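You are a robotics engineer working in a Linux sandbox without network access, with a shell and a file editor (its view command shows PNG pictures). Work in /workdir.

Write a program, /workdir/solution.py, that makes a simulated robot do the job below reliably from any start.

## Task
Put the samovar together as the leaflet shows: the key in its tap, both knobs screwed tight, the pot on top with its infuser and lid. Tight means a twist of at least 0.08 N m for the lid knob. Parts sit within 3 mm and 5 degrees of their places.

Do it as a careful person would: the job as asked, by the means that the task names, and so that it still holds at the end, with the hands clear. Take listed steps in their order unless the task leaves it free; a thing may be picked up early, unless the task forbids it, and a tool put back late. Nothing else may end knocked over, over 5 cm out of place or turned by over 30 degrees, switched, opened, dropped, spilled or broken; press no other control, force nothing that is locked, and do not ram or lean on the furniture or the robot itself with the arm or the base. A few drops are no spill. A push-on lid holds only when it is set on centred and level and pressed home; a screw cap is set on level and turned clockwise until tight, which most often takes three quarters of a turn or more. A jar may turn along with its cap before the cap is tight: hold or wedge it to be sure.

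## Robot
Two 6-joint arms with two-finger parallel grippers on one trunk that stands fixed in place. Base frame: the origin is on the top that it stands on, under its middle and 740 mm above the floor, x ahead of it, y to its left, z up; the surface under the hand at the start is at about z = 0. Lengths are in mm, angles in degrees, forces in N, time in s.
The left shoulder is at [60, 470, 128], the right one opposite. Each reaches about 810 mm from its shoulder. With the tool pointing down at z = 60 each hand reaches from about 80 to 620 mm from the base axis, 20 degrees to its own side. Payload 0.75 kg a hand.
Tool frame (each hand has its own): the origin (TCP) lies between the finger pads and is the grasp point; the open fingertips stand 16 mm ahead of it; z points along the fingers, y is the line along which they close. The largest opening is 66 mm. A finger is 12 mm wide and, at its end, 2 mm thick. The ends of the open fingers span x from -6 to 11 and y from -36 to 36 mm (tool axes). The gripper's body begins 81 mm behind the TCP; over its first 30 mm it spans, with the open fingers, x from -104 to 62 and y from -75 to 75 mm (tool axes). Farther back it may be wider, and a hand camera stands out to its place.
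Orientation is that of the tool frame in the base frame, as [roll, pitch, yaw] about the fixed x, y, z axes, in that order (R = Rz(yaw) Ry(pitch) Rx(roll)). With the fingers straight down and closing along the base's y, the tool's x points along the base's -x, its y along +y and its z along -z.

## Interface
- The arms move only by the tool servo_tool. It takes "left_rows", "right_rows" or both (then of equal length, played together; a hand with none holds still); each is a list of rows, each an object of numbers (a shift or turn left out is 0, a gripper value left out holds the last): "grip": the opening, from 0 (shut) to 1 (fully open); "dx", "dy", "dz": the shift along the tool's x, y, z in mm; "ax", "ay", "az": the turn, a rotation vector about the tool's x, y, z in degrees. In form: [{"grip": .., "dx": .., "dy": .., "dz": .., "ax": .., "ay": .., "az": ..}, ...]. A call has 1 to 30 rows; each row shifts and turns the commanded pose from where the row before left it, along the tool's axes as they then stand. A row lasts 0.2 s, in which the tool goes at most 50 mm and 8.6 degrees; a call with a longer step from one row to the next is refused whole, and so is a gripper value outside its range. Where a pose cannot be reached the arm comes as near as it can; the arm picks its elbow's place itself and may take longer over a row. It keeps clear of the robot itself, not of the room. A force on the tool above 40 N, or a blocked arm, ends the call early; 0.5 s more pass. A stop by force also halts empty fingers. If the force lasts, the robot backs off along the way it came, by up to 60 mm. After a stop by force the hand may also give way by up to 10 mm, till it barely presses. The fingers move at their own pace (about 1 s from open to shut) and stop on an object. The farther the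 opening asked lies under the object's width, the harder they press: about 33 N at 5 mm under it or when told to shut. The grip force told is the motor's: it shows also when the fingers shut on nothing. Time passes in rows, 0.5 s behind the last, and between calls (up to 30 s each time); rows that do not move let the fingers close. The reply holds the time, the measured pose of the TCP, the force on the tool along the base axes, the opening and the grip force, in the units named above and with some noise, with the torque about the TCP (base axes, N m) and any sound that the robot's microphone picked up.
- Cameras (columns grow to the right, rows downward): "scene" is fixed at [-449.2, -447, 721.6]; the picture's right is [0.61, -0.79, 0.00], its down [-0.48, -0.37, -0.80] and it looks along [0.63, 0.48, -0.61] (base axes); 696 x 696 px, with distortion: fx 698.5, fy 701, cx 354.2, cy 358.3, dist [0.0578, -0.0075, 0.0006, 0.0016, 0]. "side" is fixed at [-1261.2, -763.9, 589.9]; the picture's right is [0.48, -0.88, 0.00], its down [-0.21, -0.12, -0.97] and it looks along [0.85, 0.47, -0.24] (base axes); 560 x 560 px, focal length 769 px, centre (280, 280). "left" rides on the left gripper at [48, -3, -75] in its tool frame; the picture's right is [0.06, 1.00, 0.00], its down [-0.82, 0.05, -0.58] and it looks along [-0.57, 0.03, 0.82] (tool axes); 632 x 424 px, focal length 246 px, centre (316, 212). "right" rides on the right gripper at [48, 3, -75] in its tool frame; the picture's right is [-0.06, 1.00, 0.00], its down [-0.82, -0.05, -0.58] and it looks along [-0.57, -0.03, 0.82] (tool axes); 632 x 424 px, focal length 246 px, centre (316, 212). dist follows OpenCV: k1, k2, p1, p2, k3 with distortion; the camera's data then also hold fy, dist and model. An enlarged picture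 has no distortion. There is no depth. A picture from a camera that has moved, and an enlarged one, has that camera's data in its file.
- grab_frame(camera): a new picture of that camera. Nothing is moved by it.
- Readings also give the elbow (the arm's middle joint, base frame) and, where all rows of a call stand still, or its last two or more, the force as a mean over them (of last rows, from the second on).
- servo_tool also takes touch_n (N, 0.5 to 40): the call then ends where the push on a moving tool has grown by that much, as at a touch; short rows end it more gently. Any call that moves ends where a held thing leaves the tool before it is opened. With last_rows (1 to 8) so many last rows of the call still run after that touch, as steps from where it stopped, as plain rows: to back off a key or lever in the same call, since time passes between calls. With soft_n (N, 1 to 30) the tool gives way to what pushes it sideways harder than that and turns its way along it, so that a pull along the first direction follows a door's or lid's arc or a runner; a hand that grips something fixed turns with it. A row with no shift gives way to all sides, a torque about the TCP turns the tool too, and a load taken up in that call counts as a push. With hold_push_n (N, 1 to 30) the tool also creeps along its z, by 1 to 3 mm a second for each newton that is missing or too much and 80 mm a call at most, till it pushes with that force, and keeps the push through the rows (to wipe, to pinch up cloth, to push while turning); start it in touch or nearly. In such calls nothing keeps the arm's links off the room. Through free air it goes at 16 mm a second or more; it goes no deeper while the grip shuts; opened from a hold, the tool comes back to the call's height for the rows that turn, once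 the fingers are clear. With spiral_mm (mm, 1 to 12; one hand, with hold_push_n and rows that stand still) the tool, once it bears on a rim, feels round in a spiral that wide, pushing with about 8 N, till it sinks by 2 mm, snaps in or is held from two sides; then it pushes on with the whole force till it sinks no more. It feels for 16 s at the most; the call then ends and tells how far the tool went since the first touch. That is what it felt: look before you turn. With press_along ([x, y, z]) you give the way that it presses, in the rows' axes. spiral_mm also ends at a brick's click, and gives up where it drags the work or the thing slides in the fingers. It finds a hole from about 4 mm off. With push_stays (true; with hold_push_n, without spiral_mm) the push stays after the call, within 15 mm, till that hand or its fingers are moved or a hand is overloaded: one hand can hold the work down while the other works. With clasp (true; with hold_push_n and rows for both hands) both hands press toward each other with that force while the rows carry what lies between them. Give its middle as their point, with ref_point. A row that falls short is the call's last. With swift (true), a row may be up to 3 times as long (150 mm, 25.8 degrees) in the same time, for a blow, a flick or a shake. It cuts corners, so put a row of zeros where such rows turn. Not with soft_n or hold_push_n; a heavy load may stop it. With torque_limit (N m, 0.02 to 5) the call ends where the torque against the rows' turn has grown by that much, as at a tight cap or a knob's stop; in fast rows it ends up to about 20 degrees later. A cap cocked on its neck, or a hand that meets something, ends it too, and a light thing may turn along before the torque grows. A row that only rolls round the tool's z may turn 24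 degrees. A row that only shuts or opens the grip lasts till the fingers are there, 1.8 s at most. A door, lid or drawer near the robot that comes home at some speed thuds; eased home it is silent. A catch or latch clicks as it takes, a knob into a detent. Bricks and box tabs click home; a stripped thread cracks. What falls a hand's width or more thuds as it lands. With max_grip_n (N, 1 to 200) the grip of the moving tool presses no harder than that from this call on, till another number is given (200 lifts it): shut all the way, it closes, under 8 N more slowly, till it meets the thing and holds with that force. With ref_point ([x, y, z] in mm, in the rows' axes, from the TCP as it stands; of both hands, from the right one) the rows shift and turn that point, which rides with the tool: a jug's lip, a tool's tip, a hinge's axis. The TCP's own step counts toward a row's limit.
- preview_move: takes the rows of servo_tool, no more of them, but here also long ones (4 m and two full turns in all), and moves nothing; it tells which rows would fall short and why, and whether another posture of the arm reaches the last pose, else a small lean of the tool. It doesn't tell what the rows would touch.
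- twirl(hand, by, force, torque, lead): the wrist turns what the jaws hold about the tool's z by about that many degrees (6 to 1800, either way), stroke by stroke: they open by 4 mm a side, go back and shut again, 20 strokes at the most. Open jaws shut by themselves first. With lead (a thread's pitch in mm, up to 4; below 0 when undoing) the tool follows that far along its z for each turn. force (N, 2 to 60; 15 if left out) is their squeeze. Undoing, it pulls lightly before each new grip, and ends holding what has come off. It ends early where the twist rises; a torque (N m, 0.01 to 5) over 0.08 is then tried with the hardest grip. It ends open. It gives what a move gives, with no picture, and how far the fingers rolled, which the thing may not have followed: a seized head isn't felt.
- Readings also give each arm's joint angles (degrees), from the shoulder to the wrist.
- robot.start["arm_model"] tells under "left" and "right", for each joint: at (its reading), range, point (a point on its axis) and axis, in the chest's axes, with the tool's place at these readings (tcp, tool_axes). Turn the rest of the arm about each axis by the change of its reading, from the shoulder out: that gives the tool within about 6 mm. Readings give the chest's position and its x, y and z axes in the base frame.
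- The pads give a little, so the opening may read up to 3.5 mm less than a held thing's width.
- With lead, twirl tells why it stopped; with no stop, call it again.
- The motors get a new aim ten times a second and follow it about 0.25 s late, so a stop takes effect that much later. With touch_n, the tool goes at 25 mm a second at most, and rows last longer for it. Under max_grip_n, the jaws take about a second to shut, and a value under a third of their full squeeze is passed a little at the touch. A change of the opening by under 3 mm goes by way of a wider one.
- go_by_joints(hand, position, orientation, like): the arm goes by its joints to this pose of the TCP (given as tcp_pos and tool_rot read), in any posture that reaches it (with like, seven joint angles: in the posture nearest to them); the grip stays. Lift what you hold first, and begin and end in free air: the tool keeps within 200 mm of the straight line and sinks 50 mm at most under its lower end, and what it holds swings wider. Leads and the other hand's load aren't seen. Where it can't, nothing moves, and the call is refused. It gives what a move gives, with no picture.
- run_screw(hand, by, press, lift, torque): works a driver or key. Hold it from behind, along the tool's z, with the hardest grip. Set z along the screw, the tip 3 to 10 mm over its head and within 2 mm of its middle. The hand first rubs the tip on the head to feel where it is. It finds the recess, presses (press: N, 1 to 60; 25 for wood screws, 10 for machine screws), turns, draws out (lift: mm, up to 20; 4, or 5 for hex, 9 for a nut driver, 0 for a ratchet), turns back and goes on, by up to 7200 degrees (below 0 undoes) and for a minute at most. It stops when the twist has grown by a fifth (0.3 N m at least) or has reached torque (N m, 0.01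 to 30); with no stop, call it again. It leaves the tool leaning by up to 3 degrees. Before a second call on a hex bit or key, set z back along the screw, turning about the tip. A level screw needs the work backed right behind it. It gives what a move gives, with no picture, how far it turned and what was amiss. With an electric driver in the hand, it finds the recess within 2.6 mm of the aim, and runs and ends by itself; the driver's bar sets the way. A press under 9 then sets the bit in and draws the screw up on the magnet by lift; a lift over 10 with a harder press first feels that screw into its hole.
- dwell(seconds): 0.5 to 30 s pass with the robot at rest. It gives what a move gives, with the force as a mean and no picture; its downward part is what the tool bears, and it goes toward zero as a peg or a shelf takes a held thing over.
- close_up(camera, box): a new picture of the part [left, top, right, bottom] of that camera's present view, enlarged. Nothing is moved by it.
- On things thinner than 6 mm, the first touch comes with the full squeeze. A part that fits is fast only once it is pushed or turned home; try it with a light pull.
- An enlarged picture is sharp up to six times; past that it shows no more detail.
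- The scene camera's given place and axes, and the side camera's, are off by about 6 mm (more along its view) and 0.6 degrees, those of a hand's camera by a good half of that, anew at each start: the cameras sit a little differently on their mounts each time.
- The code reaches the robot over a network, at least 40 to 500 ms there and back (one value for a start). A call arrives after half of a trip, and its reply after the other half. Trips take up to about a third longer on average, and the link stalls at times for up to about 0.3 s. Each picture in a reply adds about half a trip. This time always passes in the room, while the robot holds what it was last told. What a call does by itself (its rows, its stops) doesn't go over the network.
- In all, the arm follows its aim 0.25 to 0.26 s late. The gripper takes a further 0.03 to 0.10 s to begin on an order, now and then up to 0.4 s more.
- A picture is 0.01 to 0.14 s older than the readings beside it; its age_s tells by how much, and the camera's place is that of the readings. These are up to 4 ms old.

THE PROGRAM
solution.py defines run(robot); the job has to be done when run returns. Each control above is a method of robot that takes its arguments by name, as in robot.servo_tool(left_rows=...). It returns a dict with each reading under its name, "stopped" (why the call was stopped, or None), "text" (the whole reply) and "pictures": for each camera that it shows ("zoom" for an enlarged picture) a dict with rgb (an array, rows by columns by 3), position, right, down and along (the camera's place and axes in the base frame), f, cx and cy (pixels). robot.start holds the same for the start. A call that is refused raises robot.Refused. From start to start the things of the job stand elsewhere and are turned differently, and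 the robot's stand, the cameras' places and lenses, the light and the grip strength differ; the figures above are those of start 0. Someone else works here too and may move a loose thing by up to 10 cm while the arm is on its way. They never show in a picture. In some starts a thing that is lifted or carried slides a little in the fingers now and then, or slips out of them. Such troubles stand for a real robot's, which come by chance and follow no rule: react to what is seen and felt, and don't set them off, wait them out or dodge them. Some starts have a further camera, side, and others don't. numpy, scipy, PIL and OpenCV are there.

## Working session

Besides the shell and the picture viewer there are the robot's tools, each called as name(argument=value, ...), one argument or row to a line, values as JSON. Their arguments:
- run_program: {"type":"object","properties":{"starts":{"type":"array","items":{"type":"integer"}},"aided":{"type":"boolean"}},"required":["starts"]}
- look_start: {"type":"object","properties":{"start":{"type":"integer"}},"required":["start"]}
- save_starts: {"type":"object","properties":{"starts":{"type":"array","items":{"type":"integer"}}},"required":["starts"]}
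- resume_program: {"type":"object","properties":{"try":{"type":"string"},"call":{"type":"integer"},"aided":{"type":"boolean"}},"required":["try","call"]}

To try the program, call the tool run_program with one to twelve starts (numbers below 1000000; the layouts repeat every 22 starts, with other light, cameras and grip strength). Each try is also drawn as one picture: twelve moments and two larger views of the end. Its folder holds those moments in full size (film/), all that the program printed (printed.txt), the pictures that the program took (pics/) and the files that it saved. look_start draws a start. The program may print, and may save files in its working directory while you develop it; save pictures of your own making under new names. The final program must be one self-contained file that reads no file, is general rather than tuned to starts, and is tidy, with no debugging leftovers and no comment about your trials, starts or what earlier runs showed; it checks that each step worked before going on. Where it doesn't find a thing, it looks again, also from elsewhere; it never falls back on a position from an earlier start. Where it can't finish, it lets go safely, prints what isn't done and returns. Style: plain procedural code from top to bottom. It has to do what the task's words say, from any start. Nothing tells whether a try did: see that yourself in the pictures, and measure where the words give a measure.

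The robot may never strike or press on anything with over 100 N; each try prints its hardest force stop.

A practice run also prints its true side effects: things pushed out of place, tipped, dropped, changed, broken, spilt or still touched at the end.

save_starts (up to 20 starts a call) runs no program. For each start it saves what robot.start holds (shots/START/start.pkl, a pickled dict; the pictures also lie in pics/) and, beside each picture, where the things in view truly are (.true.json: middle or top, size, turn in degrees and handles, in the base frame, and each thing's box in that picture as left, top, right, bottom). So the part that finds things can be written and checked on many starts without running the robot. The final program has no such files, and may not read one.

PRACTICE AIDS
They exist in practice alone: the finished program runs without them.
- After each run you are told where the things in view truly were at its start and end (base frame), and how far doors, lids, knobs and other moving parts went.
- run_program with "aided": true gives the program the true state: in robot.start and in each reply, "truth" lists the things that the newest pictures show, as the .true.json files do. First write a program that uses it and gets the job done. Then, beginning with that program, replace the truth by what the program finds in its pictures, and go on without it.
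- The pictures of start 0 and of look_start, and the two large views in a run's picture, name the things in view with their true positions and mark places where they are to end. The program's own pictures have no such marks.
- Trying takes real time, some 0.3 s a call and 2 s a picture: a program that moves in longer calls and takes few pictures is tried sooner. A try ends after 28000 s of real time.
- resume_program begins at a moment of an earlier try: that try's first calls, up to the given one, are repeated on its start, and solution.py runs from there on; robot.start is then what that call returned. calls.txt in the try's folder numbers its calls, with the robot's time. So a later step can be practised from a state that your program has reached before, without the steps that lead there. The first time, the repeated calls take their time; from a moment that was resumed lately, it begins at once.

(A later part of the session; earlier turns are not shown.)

```bash
cd /workdir; cat p/1_geometry.py p/2_parts.py
```

```text
"""Puts the samovar together in the leaflet's order.

The hand cameras find each part by fitting its outline to the picture. One Kalman filter takes in
every fit and keeps the parts' poses, the cameras' mounts and the errors of the arms' readings.
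Each part is gripped, measured in the hand, lowered onto its seat and checked by a further look.
Lengths are in mm, angles in degrees; a pose is a 4 x 4 matrix, a twist is (shift, turn).
"""
import re

import cv2
import numpy as np
from scipy.ndimage import gaussian_filter1d
from scipy.spatial import ConvexHull
from scipy.spatial.transform import Rotation


# ---------------------------------------------------------------- poses

def rot(turn):
    """Rotation matrix of a rotation vector."""
    return cv2.Rodrigues(np.radians(np.asarray(turn, float)))[0]


def pose(shift=(0, 0, 0), turn=(0, 0, 0)):
    T = np.eye(4)
    T[:3, :3], T[:3, 3] = rot(turn), shift
    return T


def inv(T):
    back = np.eye(4)
    back[:3, :3], back[:3, 3] = T[:3, :3].T, -T[:3, :3].T @ T[:3, 3]
    return back


def twisted(T, twist):
    return T @ pose(twist[:3], twist[3:])


def between(A, B):
    """The twist, in A's axes, that takes A to B."""
    D = inv(A) @ B
    return np.r_[D[:3, 3], Rotation.from_matrix(D[:3, :3]).as_rotvec(degrees=True)]


def adjoint(T):
    """Turns a small twist of the frame T into the same motion told in T's parent frame."""
    A = np.zeros((6, 6))
    A[:3, :3] = A[3:, 3:] = T[:3, :3]
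    A[:3, 3:] = np.radians(np.cross(T[:3, 3], T[:3, :3].T).T)
    return A


def moved(T, points):
    return np.asarray(points, float) @ T[:3, :3].T + T[:3, 3]


def unit(v):
    return v / np.maximum(np.linalg.norm(v, axis=-1, keepdims=True), 1e-9)


def heading(T):
    return np.degrees(np.arctan2(T[1, 0] - T[0, 1], T[0, 0] + T[1, 1]))


def lean(T):
    return np.degrees(np.arccos(np.clip(T[2, 2], -1, 1)))


def spread(*sigmas):
    return np.diag(np.square(np.array(sigmas, float)))


def pointing(point, azimuth, tilt):
    """Tool pose with the fingers down, leaning toward the azimuth, the camera on the lower side."""
    return pose(point, (0, 0, azimuth)) @ pose(turn=(0, 180 - tilt, 0))


# ---------------------------------------------------------------- shapes of the parts

def lathe(profile, at=(0, 0, 0), turn=(0, 0, 0), weight=1.0):
    """Solid of revolution from (radius, height) corners; a third number weights a visible crease."""
    rows = np.array([(*corner, 0)[:3] for corner in profile], float)
    return dict(profile=rows[:, :2], crease=rows[:, 2], frame=pose(at, turn), weight=weight)


def block(corners, weight=1.0):
    """Convex solid; with weight 0 it only hides what lies behind it."""
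    hull = ConvexHull(corners)
    ridges = [(face[k - 1], face[k - 2], f, g) for f, face in enumerate(hull.simplices)
              for k, g in enumerate(hull.neighbors[f]) if g > f]
    return dict(corners=hull.points, planes=hull.equations, ridges=ridges, frame=pose(), weight=weight)


def tube(path):
    """Bent tube through (x, z, radius) points."""
    return [lathe([(r0, 0), (r1, np.hypot(x1 - x0, z1 - z0))], (x0, 0, z0),
                  (0, np.degrees(np.arctan2(x1 - x0, z1 - z0)), 0))
            for (x0, z0, r0), (x1, z1, r1) in zip(path, path[1:])]


def finger_edges(gap):
    """The sharp edges by which a hand camera sees its own fingers."""
    lines = np.array([[(-1.4, -0.1, 16.0), (8.2, -0.1, 16.1)], [(-1.4, -0.1, 16.0), (-19.9, 5.0, -35)],
                      [(8.2, 2.4, 16.1), (15.55, 17.75, -20)]]) + (0, gap / 2, 0)
    return [dict(lines=np.r_[lines, lines * (1, -1, 1)], frame=pose(), weight=1.0)]


def hand_solids(gap):
    tip = [(x, y, 17) for x in (-2, 9) for y in (-0.6, 3)] + [(x, y, -75) for x in (-34, 27) for y in (8, 42)]
    heel = [(x, y, z) for x, z in ((15, -40), (27, -50), (33, -75), (0, -75)) for y in (6, 45)]
    body = [(x, y, z) for x in (-104, 35) for y in (-75, 75) for z in (-81, -200)]
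    return [block(body, 0)] + [block((np.array(corners) + (0, gap / 2, 0)) * (1, side, 1), 0)
                               for corners in (tip, heel) for side in (1, -1)]


HANDLE = [(0, -21.7), (5.5, -21.7), (7.7, -19.3), (7.7, 19.3), (5.5, 21.7), (0, 21.7)]
STUD = [(0, 10), (2.2, 10), (2.2, 18.7), (1.4, 19.5, .5), (0, 19.5)]
BLADE = [(6.1, 32.75), (15.8, 38.5), (15.8, 50.6), (1.5, 58.5)]
HOLDER = lathe([(0, -4), (11.9, -4), (11.9, 20.8, .5), (10.9, 21.8, .5), (0, 21.8)])
KNOB = dict(
    shape=[lathe([(0, 0), (7.8, 0), (7.8, 10.7, .3), (11, 14.9, .3), (11, 24.7, .5), (8, 27.8, .5), (0, 27.8)])],
    bulk=[(0, 0, 11, 0, 28)], paint=[('dark', 6, 21)], size=11, symmetry=0,
    grip=(0, 0, 21), pad=(2, 0, 11), width=22, tilts=range(-45, 31, 5), support='lid', entry=9.3,
    lies=(84, 141, 180), rights=10, pinches=[((0, 0, 21), 22, range(35, 146, 5))])

# shape: solids for the cameras. bulk: upright cylinders (x, y, radius, foot, top) to keep clear of.
# paint: rings (colour, radius, height) inside the outline. size: radius of the main outline.
# symmetry: turn after which it looks the same, 0 if round. grip: the point held, pad: the same point
# in the tool's frame. seat: its place on the support. entry: height over the seat where they first meet.
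# play: how far it may be set off its support's axis, toward the samovar's.
# lies: tilts about its x at which it rests after a fall. rights: tilt from which it drops back upright.
# pinches: (point, width, tilts) of the grips for a fallen part.
PARTS = {
    'body': dict(
        shape=[lathe([(0, 56.3), (38, 56.3), (64, 70.7), (73.9, 87.7), (78.3, 110.3), (79.3, 149.1), (79.7, 152.9),
                      (79.7, 163.7), (73, 175.1), (73, 177.4), (73.8, 183.2, .3), (69.2, 183.3, .5), (67.7, 181.2),
                      (67.7, 172.5, .5), (74.8, 161.3), (74.8, 111.4), (58, 71.3), (0, 71.3)]),
               lathe(HANDLE, (103.3, 0, 155.4), (90, 0, 0)), lathe(HANDLE, (-103.3, 0, 155.4), (90, 0, 0)),
               lathe([(0, 0), (10.9, 0), (10.9, 27), (0, 27)], (0, -115.5, 75.3), weight=2),
               lathe([(0, 74), (5.7, 74), (5.7, 100), (0, 100)], (0, 0, 90.3), (90, 0, 0), weight=2)],
        bulk=[(0, 0, 80, 0, 166), (0, 0, 75, 0, 183), (0, -95, 8, 81, 97), (0, -115.5, 11, 70, 102),
              (0, -140, 12, 55, 93)] + [(x, y, 14, 146, 164) for x in (-98, 98) for y in (-18, 0, 18)],
        paint=[('brass', 55, 150)], size=75, symmetry=360),
    'holder': dict(shape=[HOLDER], bulk=[(0, 0, 12, -4, 22)], size=14),
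    'tap': dict(
        shape=[lathe([(0, -30), (8, -30), (10.9, -27), (10.9, -1.2, .5), (10, 0, .5), (8, 0, .5), (6.5, -1.6, .5),
                      (5.8, -22), (0, -22)]),
               lathe([(0, -41), (5.7, -41), (5.7, -15), (0, -15)], (0, 0, -12), (90, 0, 0))],
        bulk=[], size=11, symmetry=360, support='body', seat=(0, -115.5, 102.3)),
    'key': dict(
        shape=[lathe([(0, 0), (5, 0), (6, 22), (9.9, 22, .5), (9.9, 25, .5), (8.3, 26.6, .5), (0, 26.6)]),
               block([(side * x, y, z) for x, z in BLADE for side in (1, -1) for y in (-4, 4)])],
        bulk=[(0, 0, 6, 0, 22), (0, 0, 16, 22, 59)], paint=[('dark', 2, 46), ('dark', 2, 52)], size=12, symmetry=180,
        grip=(0, 0, 46), pad=(3, 0, 9), width=31.6, tilts=range(-20, 31, 5),
        support='tap', seat=(0, 0, -22), entry=22,
        lies=(99,), rights=-1, pinches=[((0, 0, 46), 31.6, range(50, 111, 5))]),
    'lid': dict(
        shape=[lathe([(22.1, 0), (65.5, 0), (67.5, 2.4), (67.5, 7.5), (73.5, 7.5, .3), (73.5, 9, .5),
                      (72.4, 10.2, .5), (38, 10.2, .5), (29, 22.2, .5), (25, 22.2, .5), (25, 42.2, .5),
                      (24, 43.2, .5), (22, 43.2, .5), (22, 10, .3), (22.1, 0)]),
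               lathe(STUD, (55.7, 0, 0), weight=2), lathe(STUD, (-55.7, 0, 0), weight=2),
               lathe([(0, 10), (6.9, 10, .5), (6.9, 16.3, .5), (3.8, 19.7, .5), (0, 19.7)], (0, -55.7, 0), weight=2)],
        bulk=[(0, 0, 73.5, 0, 10), (0, 0, 33, 10, 20), (0, 0, 25, 20, 43), (0, -55.7, 7, 10, 20)],
        paint=[('brass', 48, 10), ('brass', 66, 10)], size=73, symmetry=360,
        grip=(0, 0, 35), pad=(3, 0, 8), width=50, tilts=range(0, 36, 5),
        support='body', seat=(0, 0, 176.3), entry=7.5,
        lies=(9,), rights=20, pinches=[((0, 0, 35), 50, range(0, 41, 5))]),
    'left knob': dict(KNOB, seat=(-55.7, 0, 10.2)),
    'right knob': dict(KNOB, seat=(55.7, 0, 10.2)),
    'crown': dict(
        shape=[lathe([(25.7, 0), (28.5, 0, .5), (28.5, 18.8), (39.1, 18.8), (40.9, 22.1, .5), (40.9, 38.7, .5),
                      (39.8, 39.7, .5), (38.8, 39.7, .5), (37.8, 38.7, .5), (37.8, 22.6), (25.7, 22.6, .5),
                      (25.7, 0, .5)])],
        bulk=[(0, 0, 28.5, 0, 19), (0, 0, 41, 19, 40)], paint=[('brass', 33, 27)], size=41, symmetry=0,
        grip=(0, 39.3, 33), pad=(3, 0, 9), width=3.1, tilts=range(0, 41, 5),
        support='lid', seat=(0, 0, 21.4), entry=22,
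        lies=(18, 61, 90, 180), rights=88,
        pinches=[((0, 39.3, 33), 3.1, range(15, 51, 5)), ((0, 0, 9), 57, range(100, 146, 5))]),
    'pot': dict(
        shape=[lathe([(0, 0), (28.5, 0), (29.7, 2.7), (44, 34.7), (44.9, 47.3), (42.2, 58.1), (27.3, 71, .5),
                      (27.3, 79.9, .3), (24.1, 79.9, .5), (24.1, 67.5), (40, 50), (25, 4), (0, 4)])]
        + tube([(40.6, 30.1, 9.5), (60.1, 41.75, 6.5), (63.25, 59.5, 5.5), (70.6, 70.75, 4.5)])
        + tube([(-40.6, 58, 4.3), (-60.75, 62, 4.3), (-68.75, 56, 4.3), (-68.9, 40, 4.3), (-59.5, 35.25, 4.5),
                (-42.5, 30.6, 4.4)]),
        bulk=[(0, 0, 30, 0, 15), (0, 0, 45, 15, 62), (0, 0, 27.3, 62, 80), (55, 0, 10, 25, 62), (68, 0, 8, 45, 76),
              (-52, 0, 8, 28, 66), (-66, 0, 8, 32, 66)],
        paint=[('white', 35, 64)], size=45, symmetry=360,
        grip=(0, 0, 77), pad=(3, 0, 12), width=54.6, tilts=range(10, 51, 5),
        support='crown', seat=(0, 0, 22.6), entry=17, play=1.0,
        lies=(66, -66, 95, -95), rights=15, pinches=[((0, 0, 77), 54.6, range(20, 71, 5))]),
    'infuser': dict(
        shape=[lathe([(0, 0), (21, 0), (23, 2.5), (23, 43.3), (27.2, 43.3), (27.2, 44.5, .5), (21.9, 44.5, .5),
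                      (20.7, 43.2, .5), (20.7, 3, .3), (0, 3)])],
        bulk=[(0, 0, 23, 0, 43), (0, 0, 27.2, 43, 44.5)], paint=[('grey', 24.5, 44.5)], size=27, symmetry=0,
        grip=(0, 0, 44), pad=(3, 0, 5), width=54.4, tilts=range(10, 51, 5),
        support='pot', seat=(0, 0, 37.6), entry=43.3,
        lies=(15, 83, 180), rights=20,
        pinches=[((0, 0, 44), 54.4, range(35, 91, 5)), ((0, 0, 8), 46, range(125, 146, 5))]),
    'pot lid': dict(
        shape=[lathe([(0, 0), (19, 0), (19, 6.5), (27.5, 6.5, .5), (27.5, 8.7, .5), (18, 12), (4.2, 15.5, .3),
                      (4.2, 18.5), (5, 18.5), (7.3, 21.5), (7.3, 30, .5), (4.6, 32.4, .5), (0, 32.4)])],
        bulk=[(0, 0, 19, 0, 6), (0, 0, 27.5, 6, 12), (0, 0, 7.3, 12, 33)],
        paint=[('white', 20, 11), ('blue', 3, 27)], size=27, symmetry=0,
        grip=(0, 0, 26), pad=(3, 0, 9), width=14.6, tilts=range(10, 51, 5),
        support='infuser', seat=(0, 0, 37.8), entry=6.5, play=0.6,
        lies=(20, 134), rights=65,
        pinches=[((0, 0, 26), 14.6, range(0, 51, 5)), ((0, 0, 7.6), 55, range(80, 136, 5))]),
}
TRAY_FLOOR, HOLDER_FLOOR = 4.2, 8.2
FALLEN = 25  # a part that leans more than this has to be stood up
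THREAD = 3.0  # a knob stands this much over its seat before it is screwed down
HANDS = ('left', 'right')
SIDE = dict(left=1, right=-1)
OTHER = dict(left='right', right='left')
```

```bash
cd /workdir; cat p/3_outline.py p/4_belief.py
```

```text
# ---------------------------------------------------------------- outlines in a picture
# An edge point is a row: place (3), direction along the edge (3), outward normal (3), weight.

def line_points(a, b, normal, step):
    count = int(round(np.linalg.norm(b - a) / step))
    share = (np.arange(count) + 0.5) / max(count, 1)
    return np.c_[a + share[:, None] * (b - a), np.tile(np.r_[unit(b - a), normal, 1], (count, 1))]


def lathe_edges(solid, eye, step):
    profile = solid['profile']
    run = np.diff(profile, axis=0)
    normals = unit(np.c_[run[:, 1], -run[:, 0]])
    away, bearing = np.hypot(*eye[:2]), np.arctan2(eye[1], eye[0])
    rows = []
    for i, (r, z) in enumerate(profile):
        if r < 0.1 or (i == len(run) and np.allclose(profile[0], profile[-1])):
            continue
        count = int(np.clip(2 * np.pi * r / step, 12, 240))
        angle = (np.arange(count) + 0.5) * 2 * np.pi / count
        sides = normals[i - 1], normals[i % len(run)]
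        before, after = [n[0] * (away * np.cos(angle) - r) + n[1] * (eye[2] - z) > 0 for n in sides]
        weight = np.where(before != after, 1.0, solid['crease'][i] * (before & after))
        n, c, s, one = unit(sum(sides)), np.cos(angle + bearing), np.sin(angle + bearing), np.ones(count)
        rows.append(np.c_[r * c, r * s, z * one, -s, c, 0 * one, n[0] * c, n[0] * s, n[1] * one, weight][weight > 0])
    for a, b, n in zip(profile, profile[1:], normals):
        grazing = (a @ n - n[1] * eye[2]) / (n[0] * away + 1e-12)
        if abs(grazing) < 1:
            for angle in (bearing + np.arccos(grazing), bearing - np.arccos(grazing)):
                plane = np.array([(np.cos(angle), np.sin(angle), 0), (0, 0, 1)])
                rows.append(line_points(a @ plane, b @ plane, n @ plane, step))
    return rows


def solid_edges(solid, eye, step):
    if 'profile' in solid:
        return lathe_edges(solid, eye, step)
    if 'lines' in solid:
        return [line_points(a, b, np.zeros(3), step) for a, b in solid['lines']]
    normals = solid['planes'][:, :3]
    front = normals @ eye + solid['planes'][:, 3] > 0
    return [line_points(solid['corners'][a], solid['corners'][b], unit(normals[f] + normals[g]), step)
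            for a, b, f, g in solid['ridges'] if front[f] != front[g]]


def hides(solid, points, eye):
    """Which points the solid hides from the eye; both are given in the solid's frame."""
    rays = eye - points
    if 'lines' in solid:
        return np.zeros(len(points), bool)
    if 'planes' in solid:
        slope = rays @ solid['planes'][:, :3].T + 1e-12
        t = -(points @ solid['planes'][:, :3].T + solid['planes'][:, 3]) / slope
        return np.where(slope < 0, t, 0).max(1, initial=0) < np.where(slope > 0, t, 1).min(1, initial=1)
    corner, run = solid['profile'][:-1], np.diff(solid['profile'], axis=0)
    nr, nz = unit(np.c_[run[:, 1], -run[:, 0]]).T
    level = corner[:, 0] * nr + corner[:, 1] * nz
    u, v = level - nz * points[:, 2:], -nz * rays[:, 2:]
    a = nr ** 2 * (rays[:, :2] ** 2).sum(1)[:, None] - v * v + 1e-12
    b = nr ** 2 * (points[:, :2] * rays[:, :2]).sum(1)[:, None] - u * v
    c = nr ** 2 * (points[:, :2] ** 2).sum(1)[:, None] - u * u
    root = np.sqrt(np.maximum(b * b - a * c, 0))
    hit = np.zeros(len(points), bool)
    for t in ((root - b) / a, (-root - b) / a):
        r = np.hypot(points[:, :1] + t * rays[:, :1], points[:, 1:2] + t * rays[:, 1:2])
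        z = points[:, 2:] + t * rays[:, 2:]
        share = ((r - corner[:, 0]) * run[:, 0] + (z - corner[:, 1]) * run[:, 1]) / (run ** 2).sum(1)
        hit |= ((t > 0) & (t < 1) & (share >= 0) & (share <= 1) & (abs(r * nr + z * nz - level) < 0.01)).any(1)
    return hit


def pixel(picture, points):
    return points[..., :2] / np.maximum(points[..., 2:], 1e-3) * picture['f'] + (picture['cx'], picture['cy'])


def in_view(picture, points, screens):
    """Which points (camera frame) lie in the picture and behind none of the (shape, pose) screens."""
    at = pixel(picture, points)
    seen = (points[:, 2] > 10) & (at > 3).all(1) & (at < np.array(picture['rgb'].shape[1::-1]) - 3).all(1)
    for shape, T in screens:
        for solid in shape:
            back = inv(T @ solid['frame'])
            seen[seen] = ~hides(solid, moved(back, points[seen]), back[:3, 3])
    return seen


def outline(picture, shape, T, screens=(), spacing=5):
    """Visible edge points of a shape at the pose T in the camera frame: places, directions, weights."""
    rows = [np.zeros((0, 10))]
    for solid in shape:
        frame = solid['frame']
        eye = inv(T @ frame)[:3, 3]
        middle = (0, 0, solid['profile'][:, 1].mean() if 'profile' in solid else 0)
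        for edge in solid_edges(solid, eye, spacing * np.linalg.norm(eye - middle) / picture['f']):
            rows.append(np.c_[moved(frame, edge[:, :3]), edge[:, 3:6] @ frame[:3, :3].T,
                              edge[:, 6:9] @ frame[:3, :3].T, edge[:, 9] * solid['weight']])
    edges = np.vstack(rows)
    edges = edges[in_view(picture, moved(T, edges[:, :3] + 0.2 * edges[:, 6:9]), [(shape, T), *screens])]
    return edges[:, :3], edges[:, 3:6], edges[:, 9]


def project_edges(picture, T, points, directions):
    """Pixels and normals of edge points, and how far a twist of the shape shifts them along the normals."""
    seen = moved(T, points)
    at = pixel(picture, seen)
    along = unit(pixel(picture, seen + 0.05 * directions @ T[:3, :3].T) - at)
    normal = np.c_[-along[:, 1], along[:, 0]]
    slope = np.c_[normal, -(normal * seen[:, :2]).sum(1) / seen[:, 2]] * picture['f'] / seen[:, 2:] @ T[:3, :3]
    return at, normal, np.c_[slope, np.radians(np.cross(points, slope))]


def reduced(picture, factor):
    """The picture made smaller, with the logarithm of its colours."""
    rgb = cv2.resize(picture['rgb'], None, fx=1 / factor, fy=1 / factor, interpolation=cv2.INTER_AREA)
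    return dict(rgb=rgb, log=np.log(rgb.astype(np.float32) + 25), f=picture['f'] / factor,
                cx=picture['cx'] / factor, cy=picture['cy'] / factor)


def edges_across(picture, at, normal, reach):
    """Offsets and strengths (0 to 1) of the picture's edges on short lines across the outline."""
    steps = np.arange(-reach - 4, reach + 5)[:, None]
    colours = 0
    for aside in range(-2, 3):
        line = (at[:, None] - 0.5 + aside * normal[:, None, ::-1] * (1, -1) + steps * normal[:, None]).astype('f4')
        colours += cv2.remap(picture['log'], line, None, cv2.INTER_LINEAR, borderMode=cv2.BORDER_REPLICATE) / 5
    slope = np.linalg.norm(gaussian_filter1d(colours, 0.9, axis=1, order=1), axis=2)[:, 4:-4]
    before, here, after = slope[:, :-2], slope[:, 1:-1], slope[:, 2:]
    peak = (here > before) & (here >= after)
    height = peak * np.maximum(here - 0.6 * gaussian_filter1d(slope, 3, axis=1)[:, 1:-1] - 0.002, 0)
    offset = np.arange(1 - reach, reach) + peak * 0.5 * (before - after) / np.minimum(before - 2 * here + after, -1e-9)
    return offset, height / (height + 0.015)


def best_twist(strength, slopes, gain, doubt, blur, prior, so_far):
    """Evolves random twists toward the one that lays the outline on the strongest edges."""
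    rng = np.random.default_rng(0)
    twists = rng.multivariate_normal(np.zeros(6), doubt, 1200, check_valid='ignore')
    some = rng.permutation(len(gain))[:400]
    strength, slopes, gain = strength[some], slopes[some], gain[some] * len(gain) / len(some)
    middle = strength.shape[1] // 2
    while blur > 0.7:
        soft = strength.copy()
        for k in range(1, min(int(2.5 * blur) + 1, middle)):
            fade = np.exp(-0.5 * (k / blur) ** 2)
            soft[:, k:] = np.maximum(soft[:, k:], fade * strength[:, :-k])
            soft[:, :-k] = np.maximum(soft[:, :-k], fade * strength[:, k:])
        soft[:, [0, -1]] = 0
        for _ in range(2):
            column = np.clip(np.rint(twists @ slopes.T).astype(int) + middle, 0, 2 * middle)
            total = twists + so_far
            merit = soft[np.arange(len(some)), column] @ gain - 0.5 * (total @ prior * total).sum(1)
            best = twists[np.argsort(-merit)[:120]]
            a, b, c = best[rng.integers(120, size=(3, 1080))]
            twists = np.r_[best, a + (b - c) * rng.uniform(0.1, 0.6, (1080, 1))]
        blur *= 0.7
    return twists[0]


def fit(picture, shape, T, doubt, screens, search=None):
    """Fits a shape expected at T (camera frame) with the covariance doubt, from coarse to fine.

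    Returns the twist from T to the fit, its covariance and the share of the outline found.
    """
    prior = np.linalg.inv(doubt)
    search = doubt if search is None else np.linalg.inv(prior + np.linalg.inv(search))
    twist, sharp_rounds = np.zeros(6), 0
    for _ in range(6):
        now = twisted(T, twist)
        points, directions, weight = outline(picture, shape, now, screens)
        if len(points) < 15:
            return np.zeros(6), doubt, 0.0
        slopes = project_edges(picture, now, points, directions)[2]
        stray = np.sqrt((slopes @ search * slopes).sum(1).mean())
        factor = int(np.clip(stray / 7, 1, 4))
        small, stray = reduced(picture, factor), stray / factor
        at, normal, slopes = project_edges(small, now, points, directions)
        offset, strength = edges_across(small, at, normal, int(np.clip(3 * stray + 4, 6, 60)))
        gain = weight * min(1, 150 / weight.sum())
        step = np.zeros(6)
        if stray > 1.2:
            step = best_twist(strength, slopes, gain, search, max(stray / 3, 1), prior, twist)
        for blur in (1.5, 1.2, 1, 0.8, 0.8, 0.8, 0.8):
            miss = offset - (slopes @ step)[:, None]
            match = strength * np.exp(-0.5 * (miss / blur) ** 2)
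            trust = 4 * gain / (match.sum(1) + 0.1)
            known = (slopes.T * trust * match.sum(1)) @ slopes + prior
            step += np.linalg.solve(known, slopes.T @ (trust * (match * miss).sum(1)) - prior @ (twist + step))
        twist = between(T, twisted(now, step))
        sharp_rounds += factor == 1
        if sharp_rounds > 1 and stray < 3:
            break
        search = np.linalg.inv(known) + search * min(0.15, (2.5 / stray) ** 2) * (stray > 4)
    return twist, np.linalg.inv(known), weight @ match.max(1) / weight.sum()


# ---------------------------------------------------------------- the arms' geometry

LINKS = (0, 305.9, 300, 0, 199.75, 0)
AXES = np.eye(3)[[2, 1, 1, 2, 1, 2]]
LOWEST = np.array([-165, -86, 14, -150, 14, -168])
HIGHEST = np.array([165, 76, 160, 150, 121, 168])


def arm_frames(arm, joints):
    """The frames of the six joints by the readings; the last is the tool's."""
    frames, T = [], pose(arm['shoulder'])
    for angle, axis, length in zip(joints, AXES, LINKS):
        frames.append(T @ pose(turn=angle * axis))
        T = frames[-1] @ pose((0, 0, length))
    return frames


def arm_slopes(frames):
    """Twist of the tool for one degree of each joint."""
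    back = inv(frames[-1])
    return np.array([adjoint(back @ frame)[:, 3:] @ axis for frame, axis in zip(frames, AXES)]).T


def arm_joints(arm, T):
    """Joint angles, with elbow and wrist up, that bring the tool to T or stretch toward it."""
    upper, fore = LINKS[1:3]
    x, y, z = T[:3, 3] - LINKS[4] * T[:3, 2] - arm['shoulder']
    elbow = np.arccos(min(1, (x * x + y * y + z * z - upper ** 2 - fore ** 2) / (2 * upper * fore)))
    shoulder = np.arctan2(np.hypot(x, y), z) - np.arctan2(fore * np.sin(elbow), upper + fore * np.cos(elbow))
    waist, shoulder, elbow = np.degrees([np.arctan2(y, x), shoulder, elbow])
    R = (rot((0, 0, waist)) @ rot((0, shoulder + elbow, 0))).T @ T[:3, :3]
    wrist = np.arctan2(R[1, 2], R[0, 2]), np.arccos(np.clip(R[2, 2], -1, 1)), np.arctan2(R[2, 1], -R[2, 0])
    return np.r_[waist, shoulder, elbow, np.degrees(wrist)]


def read_tool(reply, hand):
    turn = Rotation.from_euler('xyz', reply[hand + '_tool_rot'], degrees=True).as_rotvec(degrees=True)
    return pose(reply[hand + '_tcp_pos'], turn)


def read_camera(picture):
    axes = Rotation.from_matrix(np.array([picture['right'], picture['down'], picture['along']]).T)
    return pose(picture['position'], axes.as_rotvec(degrees=True))


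# ---------------------------------------------------------------- what is known, and how well
# Each thing has a pose in its parent's frame and six entries in one common covariance.
# A hand's six entries are the errors of its joint readings.

THINGS = list(PARTS) + [hand + role for hand in HANDS for role in ('', ' stand', ' camera')]
PLAY = spread(0.25, 0.12, 0.2, 0.6, 0.6, 1.2)  # what a push on the hand may change in the joints, unread
SLOT = {name: slice(6 * i, 6 * i + 6) for i, name in enumerate(THINGS)}


def new_cell(robot):
    cell = dict(robot=robot, reply=robot.start, pose={}, parent={}, doubt=np.zeros((6 * len(THINGS),) * 2),
                lost={}, emptied=[], failed=[], task=None, width=0)
    for hand in HANDS:
        tool = read_tool(robot.start, hand)
        shoulder = np.add(robot.start['arm_model'][hand]['point'][1], robot.start['chest position'])
        arm = cell[hand] = dict(shoulder=shoulder, command=tool, error=np.zeros(6), way=np.zeros(6),
                                gap=robot.start[hand + '_finger_gap'], measured=False,
                                mount=inv(tool) @ read_camera(robot.start['pictures'][hand]))
        arm['joints'] = arm_joints(arm, tool)
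        loosen(cell, hand, spread(1.5, 1.2, 1.5, 2.5, 2.2, 2.2))
        base = adjoint(pose(shoulder))
        set_thing(cell, hand + ' stand', None, pose(), base @ spread(3, 3, 3, 0.7, 0.7, 0.3) @ base.T)
        set_thing(cell, hand + ' camera', hand, arm['mount'], spread(2.6, 2.6, 5, 0.35, 0.35, 0.35))
    return cell


def set_thing(cell, name, parent, T, doubt):
    cell['pose'][name], cell['parent'][name] = T, parent
    cell['doubt'][SLOT[name]] = 0
    cell['doubt'][:, SLOT[name]] = 0
    loosen(cell, name, doubt)


def loosen(cell, name, doubt):
    cell['doubt'][SLOT[name], SLOT[name]] += doubt


def locate(cell, name):
    """Pose of a thing over the table, and its twist for a change of each entry of the filter."""
    if name is None:
        return pose(), np.zeros((6, len(cell['doubt'])))
    if name in HANDS:
        frames = arm_frames(cell[name], cell[name]['joints'] + cell[name]['error'])
        parent, T, own = name + ' stand', frames[-1], arm_slopes(frames)
    else:
        parent, T, own = cell['parent'][name], cell['pose'][name], np.eye(6)
    above, slopes = locate(cell, parent)
    slopes = adjoint(inv(T)) @ slopes
    slopes[:, SLOT[name]] += own
    return above @ T, slopes


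def where(cell, name):
    return locate(cell, name)[0]


def relative(cell, origin, name):
    """Like locate, but in the frame of another thing."""
    (A, a_slopes), (B, b_slopes) = locate(cell, origin), locate(cell, name)
    return inv(A) @ B, b_slopes - adjoint(inv(B) @ A) @ a_slopes


def hand_over(cell, name, parent, doubt):
    """Makes a thing ride with another parent from where it is now."""
    T, slopes = relative(cell, parent, name)
    change = np.eye(len(cell['doubt']))
    change[SLOT[name]] = slopes
    cell['doubt'] = change @ cell['doubt'] @ change.T
    cell['pose'][name], cell['parent'][name] = T, parent
    loosen(cell, name, doubt)


def learn(cell, slopes, expected, twist, left):
    """Kalman update: a pose with the covariance expected was found off by twist, with the covariance left."""
    gain = cell['doubt'] @ slopes.T @ np.linalg.inv(expected)
    doubt = cell['doubt'] - gain @ (expected - left) @ gain.T
    cell['doubt'] = (doubt + doubt.T) / 2
    change = gain @ twist
    for name in cell['pose']:
        cell['pose'][name] = twisted(cell['pose'][name], change[SLOT[name]])
    for hand in HANDS:
        cell[hand]['error'] += change[SLOT[hand]]


def note_joints(cell, hand, T):
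    """Takes in a reading of the tool; play and sag make the errors drift as the joints move."""
    joints = arm_joints(cell[hand], T)
    travel = np.abs(joints - cell[hand]['joints'])
    loosen(cell, hand, np.diag((np.minimum(travel, 1) * 0.0008 + travel * 0.0003) * (1, 1, 1, 2, 2, 5)))
    cell[hand]['joints'] = joints


def is_known(cell, name):
    return name is None or name in HANDS or (name in cell['pose'] and is_known(cell, cell['parent'][name]))


def parts_known(cell):
    return [name for name in PARTS if is_known(cell, name)]


def rides_on(cell, name, carrier):
    while name is not None and name != carrier:
        name = cell['parent'].get(name)
    return name == carrier
```

```bash
cd /workdir; cat p/5_seeing.py
```

```text
# ---------------------------------------------------------------- seeing

GOOD_FIT, SURE_FIT = 0.34, 0.52  # shares of an outline that lie on edges


def photo(cell, hand, middle=None, radius=0):
    """A picture from a hand camera: the whole view, or a close-up of a ball (camera frame)."""
    if middle is None:
        picture = cell['robot'].grab_frame(camera=hand)['pictures'][hand]
    else:
        whole = cell['robot'].start['pictures'][hand]
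        size = np.array(whole['rgb'].shape[1::-1])
        depth = max(middle[2], 30)
        share = radius * whole['f'] * max(np.linalg.norm(middle), 30) / depth ** 2 / (size[1] / 2)
        half = np.clip(share, 1 / 6, 1) * size / 2
        centre = np.clip(pixel(whole, middle), half, size - half)
        box = [int(round(v)) for v in (*(centre - half), *(centre + half))]
        picture = cell['robot'].close_up(camera=hand, box=box)['pictures']['zoom']
    note_joints(cell, hand, read_camera(picture) @ inv(cell[hand]['mount']))
    return picture


def shape_of(cell, name):
    in_holder = name == 'key' and cell['parent'][name] is None and lean(cell['pose'][name]) < FALLEN
    return PARTS[name]['shape'] + [HOLDER] * in_holder


def screens_for(cell, hand, name):
    """The hands and the other parts, as (shape, pose) in a camera's frame."""
    view = inv(where(cell, hand + ' camera'))
    screens = [(hand_solids(cell[h]['gap']), view @ where(cell, h)) for h in HANDS]
    for other in parts_known(cell):
        if other != name and {other, name} not in ({'tap', 'body'}, {'key', 'holder'}):
            screens.append((shape_of(cell, other), view @ where(cell, other)))
    if name == 'tap':
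        screens.append((PARTS['body']['shape'][:1], view @ where(cell, 'body')))
    return screens


def sight_doubt(T, middle, across, along, turn):
    """Covariance of a twist of T: across and along the line of sight to a point, and a turn about that point."""
    sight = unit(inv(T)[:3, 3] - middle)
    doubt = np.eye(6) * turn ** 2
    doubt[:3, :3] = across ** 2 * np.eye(3) + along ** 2 * np.outer(sight, sight)
    return adjoint(pose(middle)) @ doubt @ adjoint(pose(middle)).T


def middle_of(name):
    """Middle and radius of a ball round the main outline of a part."""
    radii, heights = PARTS[name]['shape'][0]['profile'].T
    top = max([heights.max()] + [bulk[4] for bulk in PARTS[name]['bulk']])
    wide = max([radii.max()] + [np.hypot(x, y) + r for x, y, r, _, _ in PARTS[name]['bulk']])
    return np.array([0, 0, (heights.min() + top) / 2]), max(wide, (top - heights.min()) / 2)


def match_part(cell, hand, picture, name, search=None):
    """Fits a part where it is expected. Returns the share found and the arguments for learn."""
    T, slopes = relative(cell, hand + ' camera', name)
    middle = middle_of(name)[0]
    distance, vague = np.linalg.norm(moved(T, middle)), 0.15 / PARTS[name]['size']
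    model = sight_doubt(T, middle, 0.15 + 0.001 * distance, distance * (0.002 + vague), 0.15 + np.degrees(vague))
    expected = slopes @ cell['doubt'] @ slopes.T + model
    twist, left, share = fit(picture, shape_of(cell, name), T, expected, screens_for(cell, hand, name), search)
    return share, (slopes, expected, twist, left)


def held_doubt(name, scale):
    """Covariance of a part's sliding and swinging about the point where it is held."""
    about = adjoint(pose(PARTS[name].get('grip', (0, 0, 0))))
    return scale ** 2 * about @ spread(1, 1, 1, 2, 2, 2 if PARTS[name]['symmetry'] else 0.01) @ about.T


def share_visible(cell, hand, name):
    """How much of a part's outline a hand camera should see."""
    whole = cell['robot'].start['pictures'][hand]
    T = relative(cell, hand + ' camera', name)[0]
    shape = shape_of(cell, name)
    endless = dict(whole, rgb=np.broadcast_to(0, (4000, 4000, 3)), cx=2000, cy=2000)
    seen = outline(whole, shape, T, screens_for(cell, hand, name), 2)[2].sum()
    return seen / max(outline(endless, shape, T, (), 2)[2].sum(), 1)


def look(cell, hand, name, enough=0.3):
    """Measures a part in a close-up: True if seen as expected, False if not there, None if out of sight."""
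    T, slopes = relative(cell, hand + ' camera', name)
    if share_visible(cell, hand, name) < enough:
        return None
    middle, radius = middle_of(name)
    stray = np.sqrt(np.trace((slopes @ cell['doubt'] @ slopes.T)[:3, :3]))
    picture = photo(cell, hand, moved(T, middle), max(radius + 2 * stray + 5, 55))
    share, finding = match_part(cell, hand, picture, name)
    if share < SURE_FIT:
        doubt = cell['doubt'].copy()
        loosen(cell, hand, PLAY)
        loosen(cell, name, held_doubt(name, 1.2))
        wider = match_part(cell, hand, picture, name)
        if wider[0] > share + 0.1:
            share, finding = wider
        else:
            cell['doubt'] = doubt
    if share > GOOD_FIT:
        learn(cell, *finding)
    return bool(share > GOOD_FIT)


def look_at_fingers(cell, hand):
    """Measures how the camera sits on the hand."""
    picture = photo(cell, hand, moved(inv(cell[hand]['mount']), (0, 0, -5)), 48)
    T, slopes = relative(cell, hand + ' camera', hand)
    expected = slopes @ cell['doubt'] @ slopes.T + spread(0.15, 0.1, 0.2, 0.2, 0.2, 0.2)
    twist, left, share = fit(picture, finger_edges(cell[hand]['gap']), T, expected, ())
    if share > 0.7:
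        learn(cell, slopes, expected, twist, left)
    return share > 0.7


def colour_masks(picture):
    r, g, b = cv2.GaussianBlur(picture['rgb'], (0, 0), 0.8).astype(float).transpose(2, 0, 1) + 1
    most, least = np.max([r, g, b], 0), np.min([r, g, b], 0)
    green = (g > 1.04 * r) & (g > 1.02 * b)
    return dict(green=green, brass=(b < 0.6 * g) & (g < 1.15 * r), blue=b > 1.1 * r,
                white=(least > 0.6 * most) & (most > 95) & ~green, grey=(least > 0.55 * most) & (g < 1.1 * r),
                dark=(most < 110) & (least > 0.5 * most) & (g < 1.1 * r))


def sample(image, at):
    size = np.array(image.shape[1::-1])
    column, row = np.moveaxis(np.clip(at, 0, size - 1).astype(int), -1, 0)
    return image[row, column]


def ring(radius, height, count=12):
    angle = np.arange(count) * 2 * np.pi / count
    return np.c_[radius * np.cos(angle), radius * np.sin(angle), np.full(count, height)]


def corners_of(name):
    """Points that span a part."""
    return np.vstack([moved(solid['frame'], np.vstack([ring(r, z, 24) for r, z in solid['profile']])
                            if 'profile' in solid else solid['corners']) for solid in PARTS[name]['shape']])


def resting(name, T, spot, corners):
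    """The pose T shifted so that the part's middle is over a spot and the lowest of the corners level with it."""
    return pose(np.subtract(spot, (*moved(T, middle_of(name)[0])[:2], moved(T, corners)[:, 2].min()))) @ T


def ways_to_rest(cell, name):
    """The poses over the table's origin to search for: upright and, once a part has been lost, fallen over."""
    poses = [pose((0, 0, dict(body=0, key=HOLDER_FLOOR).get(name, TRAY_FLOOR)))]
    if name in cell['lost']:
        corners = corners_of(name)
        poses += [resting(name, pose(turn=(0, 0, turn)) @ pose(turn=(tilt, 0, 0)), (0, 0, TRAY_FLOOR / 2), corners)
                  for tilt in PARTS[name]['lies'] for turn in range(0, 360, 15 if 30 < abs(tilt) < 180 else 45)]
    return poses


def paint_share(picture, masks, name, T, shifts, free):
    """For a part at T (camera frame) with each of the shifts, the share of its paint that has the right colour."""
    shares = []
    for colour, radius, height in PARTS[name]['paint']:
        points = moved(T, shifts[:, None] + ring(radius, height))
        seen = sample(free, pixel(picture, points)) & (points[..., 2] > 30)
        shares.append((sample(masks[colour], pixel(picture, points)) & seen).sum(1) / np.maximum(seen.sum(1), 8))
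    return shares


def edge_maps(picture):
    """For eight directions, how near each pixel is to an edge across that direction."""
    smooth = cv2.GaussianBlur(reduced(picture, 1)['log'], (0, 0), 1)
    dx, dy = cv2.Sobel(smooth, -1, 1, 0) / 8, cv2.Sobel(smooth, -1, 0, 1) / 8
    slopes = np.array([np.linalg.norm(dx * np.cos(a) + dy * np.sin(a), axis=2) for a in np.arange(8) * np.pi / 8])
    maps = []
    for slope in slopes:
        edge = slope / (slope + 0.04) * (slope > 0.9 * slopes.max(0))
        near = cv2.GaussianBlur(cv2.dilate(edge.astype('f4'), np.ones((3, 3))), (0, 0), 1)
        maps.append(near - 0.7 * cv2.GaussianBlur(near, (0, 0), 6))
    return np.dstack(maps)


def edge_share(picture, maps, shape, T, screens, shifts):
    """How well the outline lies on edges when the shape is shifted by each of the shifts."""
    points, directions, weight = outline(picture, shape, T, screens, 3)
    normal = project_edges(picture, T, points, directions)[1]
    way = np.rint(np.arctan2(normal[:, 1], normal[:, 0]) * 8 / np.pi).astype(int) % 8
    near = sample(maps, pixel(picture, moved(T, shifts[:, None] + points)))
    return near[:, np.arange(len(way)), way] @ weight / (weight.sum() + 10)


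def is_taken(cell, name, places):
    """Which places (x, y) on the table belong to the robot or to another part."""
    taken = [((0, 0), 65)] + [(cell[hand]['shoulder'][:2], 65) for hand in HANDS]
    taken += [(where(cell, other)[:2, 3], 0.8 * (PARTS[name]['size'] + PARTS[other]['size']))
              for other in parts_known(cell)
              if other != name and cell['parent'][other] is None and {other, name} != {'key', 'holder'}]
    return np.any([np.linalg.norm(places - middle, axis=1) < radius for middle, radius in taken], 0)


def likely_poses(cell, hand, picture, name, squares):
    """Poses at which a picture may show the part on these 40 mm squares of the table, the likeliest first."""
    view, screens = inv(where(cell, hand + ' camera')), screens_for(cell, hand, name)
    rows, columns = np.indices(picture['rgb'].shape[:2])
    rays = np.c_[columns.ravel() - picture['cx'], rows.ravel() - picture['cy'], np.full(rows.size, picture['f'])]
    free = in_view(picture, rays * 150 / picture['f'], screens[HANDS.index(hand):][:1]).reshape(rows.shape)
    masks, maps, rests = colour_masks(picture), edge_maps(picture), ways_to_rest(cell, name)
    shape = PARTS[name]['shape']
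    core = [solid for solid in shape if 'profile' in solid and not solid['frame'][:3, 3].any()]
    grid = np.array([(x, y, 0) for x in np.arange(-19, 20, 2) for y in np.arange(-19, 20, 2)], float)
    found = []
    for x, y in squares:
        if np.linalg.norm(moved(view, (x, y, 0))) > 254 + 3 * PARTS[name]['size']:
            continue
        steps = grid[~is_taken(cell, name, grid[:, :2] + (x, y))]
        for rest in rests:
            T, shifts = view @ pose((x, y, 0)) @ rest, steps @ rest[:3, :3]
            shares = paint_share(picture, masks, name, T, shifts, free)
            solids, share = (shape, shares[0]) if lean(rest) else (core + [HOLDER] * (name == 'key'), np.min(shares, 0))
            good = share > 0.55
            if good.any():
                merit = edge_share(picture, maps, solids, T, screens, shifts[good]) * share[good]
                found.append((merit.max(), pose(steps[good][merit.argmax()] + (x, y, 0)) @ rest))
    return [T for merit, T in sorted(found, key=lambda item: -item[0]) if merit > 0.04]


def three_apart(poses, measure, least):
    """The first three poses that differ by at least so much in a measure."""
    kept = []
    for T in poses:
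        if len(kept) < 3 and all(np.linalg.norm(measure(T) - measure(other)) > least for other in kept):
            kept.append(T)
    return kept


def likely_headings(cell, hand, picture, name, search):
    """Poses of a part, its round core fitted first, at which the rest of it lies best on edges."""
    T, screens = relative(cell, hand + ' camera', name)[0], screens_for(cell, hand, name)
    shape = shape_of(cell, name)
    rest = [solid for solid in shape if 'profile' not in solid or solid['frame'][:3, 3].any()]
    core = [solid for solid in shape if all(solid is not other for other in rest)]
    if name != 'key':
        T = twisted(T, fit(picture, core, T, search, screens)[0])
    small = reduced(picture, 2)
    maps, turns = edge_maps(small), np.arange(0, PARTS[name]['symmetry'], 4)
    merit = np.array([edge_share(small, maps, rest, twisted(T, (0, 0, 0, 0, 0, turn)), screens + [(core, T)],
                                 np.zeros((1, 3)))[0] for turn in turns])
    merit[(merit < np.roll(merit, 1)) | (merit < np.roll(merit, -1))] = -1
    return turns[np.argsort(-merit)[:3]]


def suppose(cell, hand, name, guess):
    """Enters a guessed pose of a loose part, and returns how widely to search round it."""
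    rise, tilt, turn = (40, 8, 7) if lean(guess) else (0.3 if name in ('body', 'key') else 3, 0.05, 3)
    set_thing(cell, name, None, guess, spread(40, 40, rise, tilt, tilt, 8 if PARTS[name]['symmetry'] else 0.01))
    T, middle = relative(cell, hand + ' camera', name)[0], middle_of(name)[0]
    return sight_doubt(T, middle, 2.5, 0.04 * np.linalg.norm(moved(T, middle)), turn) + spread(0, 0, 0, 0, 0, 4)


def confirm(cell, hand, name, guess):
    """Takes a close-up of a likely pose, and keeps the part there if it fits well."""
    middle, radius = middle_of(name)
    seen = moved(inv(where(cell, hand + ' camera')) @ guess, middle)
    picture, guesses = photo(cell, hand, seen, max(radius + 15, 55)), [guess]
    if name in cell['lost']:
        small = reduced(picture, max(picture['f'] / seen[2] / 1.6, 1))
        poses = likely_poses(cell, hand, small, name, [moved(guess, middle)[:2]]) + guesses
        guesses = [T for T in poses if not lean(T)][:1] + three_apart(filter(lean, poses), lambda T: T[:3, :3], 0.7)
    if PARTS[name]['symmetry'] and not lean(guesses[0]):
        turns = likely_headings(cell, hand, picture, name, suppose(cell, hand, name, guesses[0]))
        guesses[:1] = [guesses[0] @ pose(turn=(0, 0, turn)) for turn in turns]
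    trials = []
    for guess in guesses:
        share, finding = match_part(cell, hand, picture, name, suppose(cell, hand, name, guess))
        T = relative(cell, hand + ' camera', name)[0]
        length = outline(picture, shape_of(cell, name), T, screens_for(cell, hand, name))[2].sum()
        trials.append(((share - 0.3 - 0.04 * (lean(guess) > 0)) * length, share, finding, guess))
    _, share, finding, guess = max(trials, key=lambda trial: trial[0])
    suppose(cell, hand, name, guess)
    if share < (SURE_FIT if PARTS[name]['size'] < 20 else GOOD_FIT + 0.07) or share_visible(cell, hand, name) < 0.6:
        forget(cell, name)
        return False
    learn(cell, *finding)
    if name not in ('body', 'key') or lean(guess):
        rest_on_floor(cell, hand, picture, name)
    return True


def rest_on_floor(cell, hand, picture, name):
    """Tells by the colour round a part whether it rests on a tray or on the table."""
    T, slopes = locate(cell, name)
    corners = moved(T, corners_of(name))
    foot = corners[corners[:, 2].argmin()]
    points = ring(PARTS[name]['size'] + 5, foot[2], 36) + moved(T, middle_of(name)[0]) * (1, 1, 0)
    points = moved(inv(where(cell, hand + ' camera')), points)
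    points = points[in_view(picture, points, screens_for(cell, hand, None))]
    green = sample(colour_masks(picture)['green'], pixel(picture, points)).sum() / max(len(points), 1)
    slopes = (adjoint(pose(-foot) @ T) @ slopes)[2:3]
    expected = slopes @ cell['doubt'] @ slopes.T + (0.3 if lean(T) < 2 else 1.5) ** 2
    learn(cell, slopes, expected, np.array([TRAY_FLOOR * (green > 0.3) - foot[2]]), np.zeros((1, 1)))


def forget(cell, name):
    del cell['pose'][name], cell['parent'][name]


def lose(cell, name):
    """Gives up the pose of a part that has gone or fallen, but keeps where to look first."""
    cell['lost'][name] = where(cell, name)[:2, 3]
    forget(cell, name)


def spot(cell, hand, names):
    """Searches the present view for those of the parts that are not known."""
    picture = photo(cell, hand)
    squares = [(x, y) for x in range(-60, 521, 40) for y in range(-480, 481, 40)]
    for name in names:
        if name not in cell['pose']:
            poses = likely_poses(cell, hand, picture, name, squares)
            for guess in three_apart(poses, lambda T: moved(T, middle_of(name)[0])[:2], 15):
                if confirm(cell, hand, name, guess):
                    break
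```

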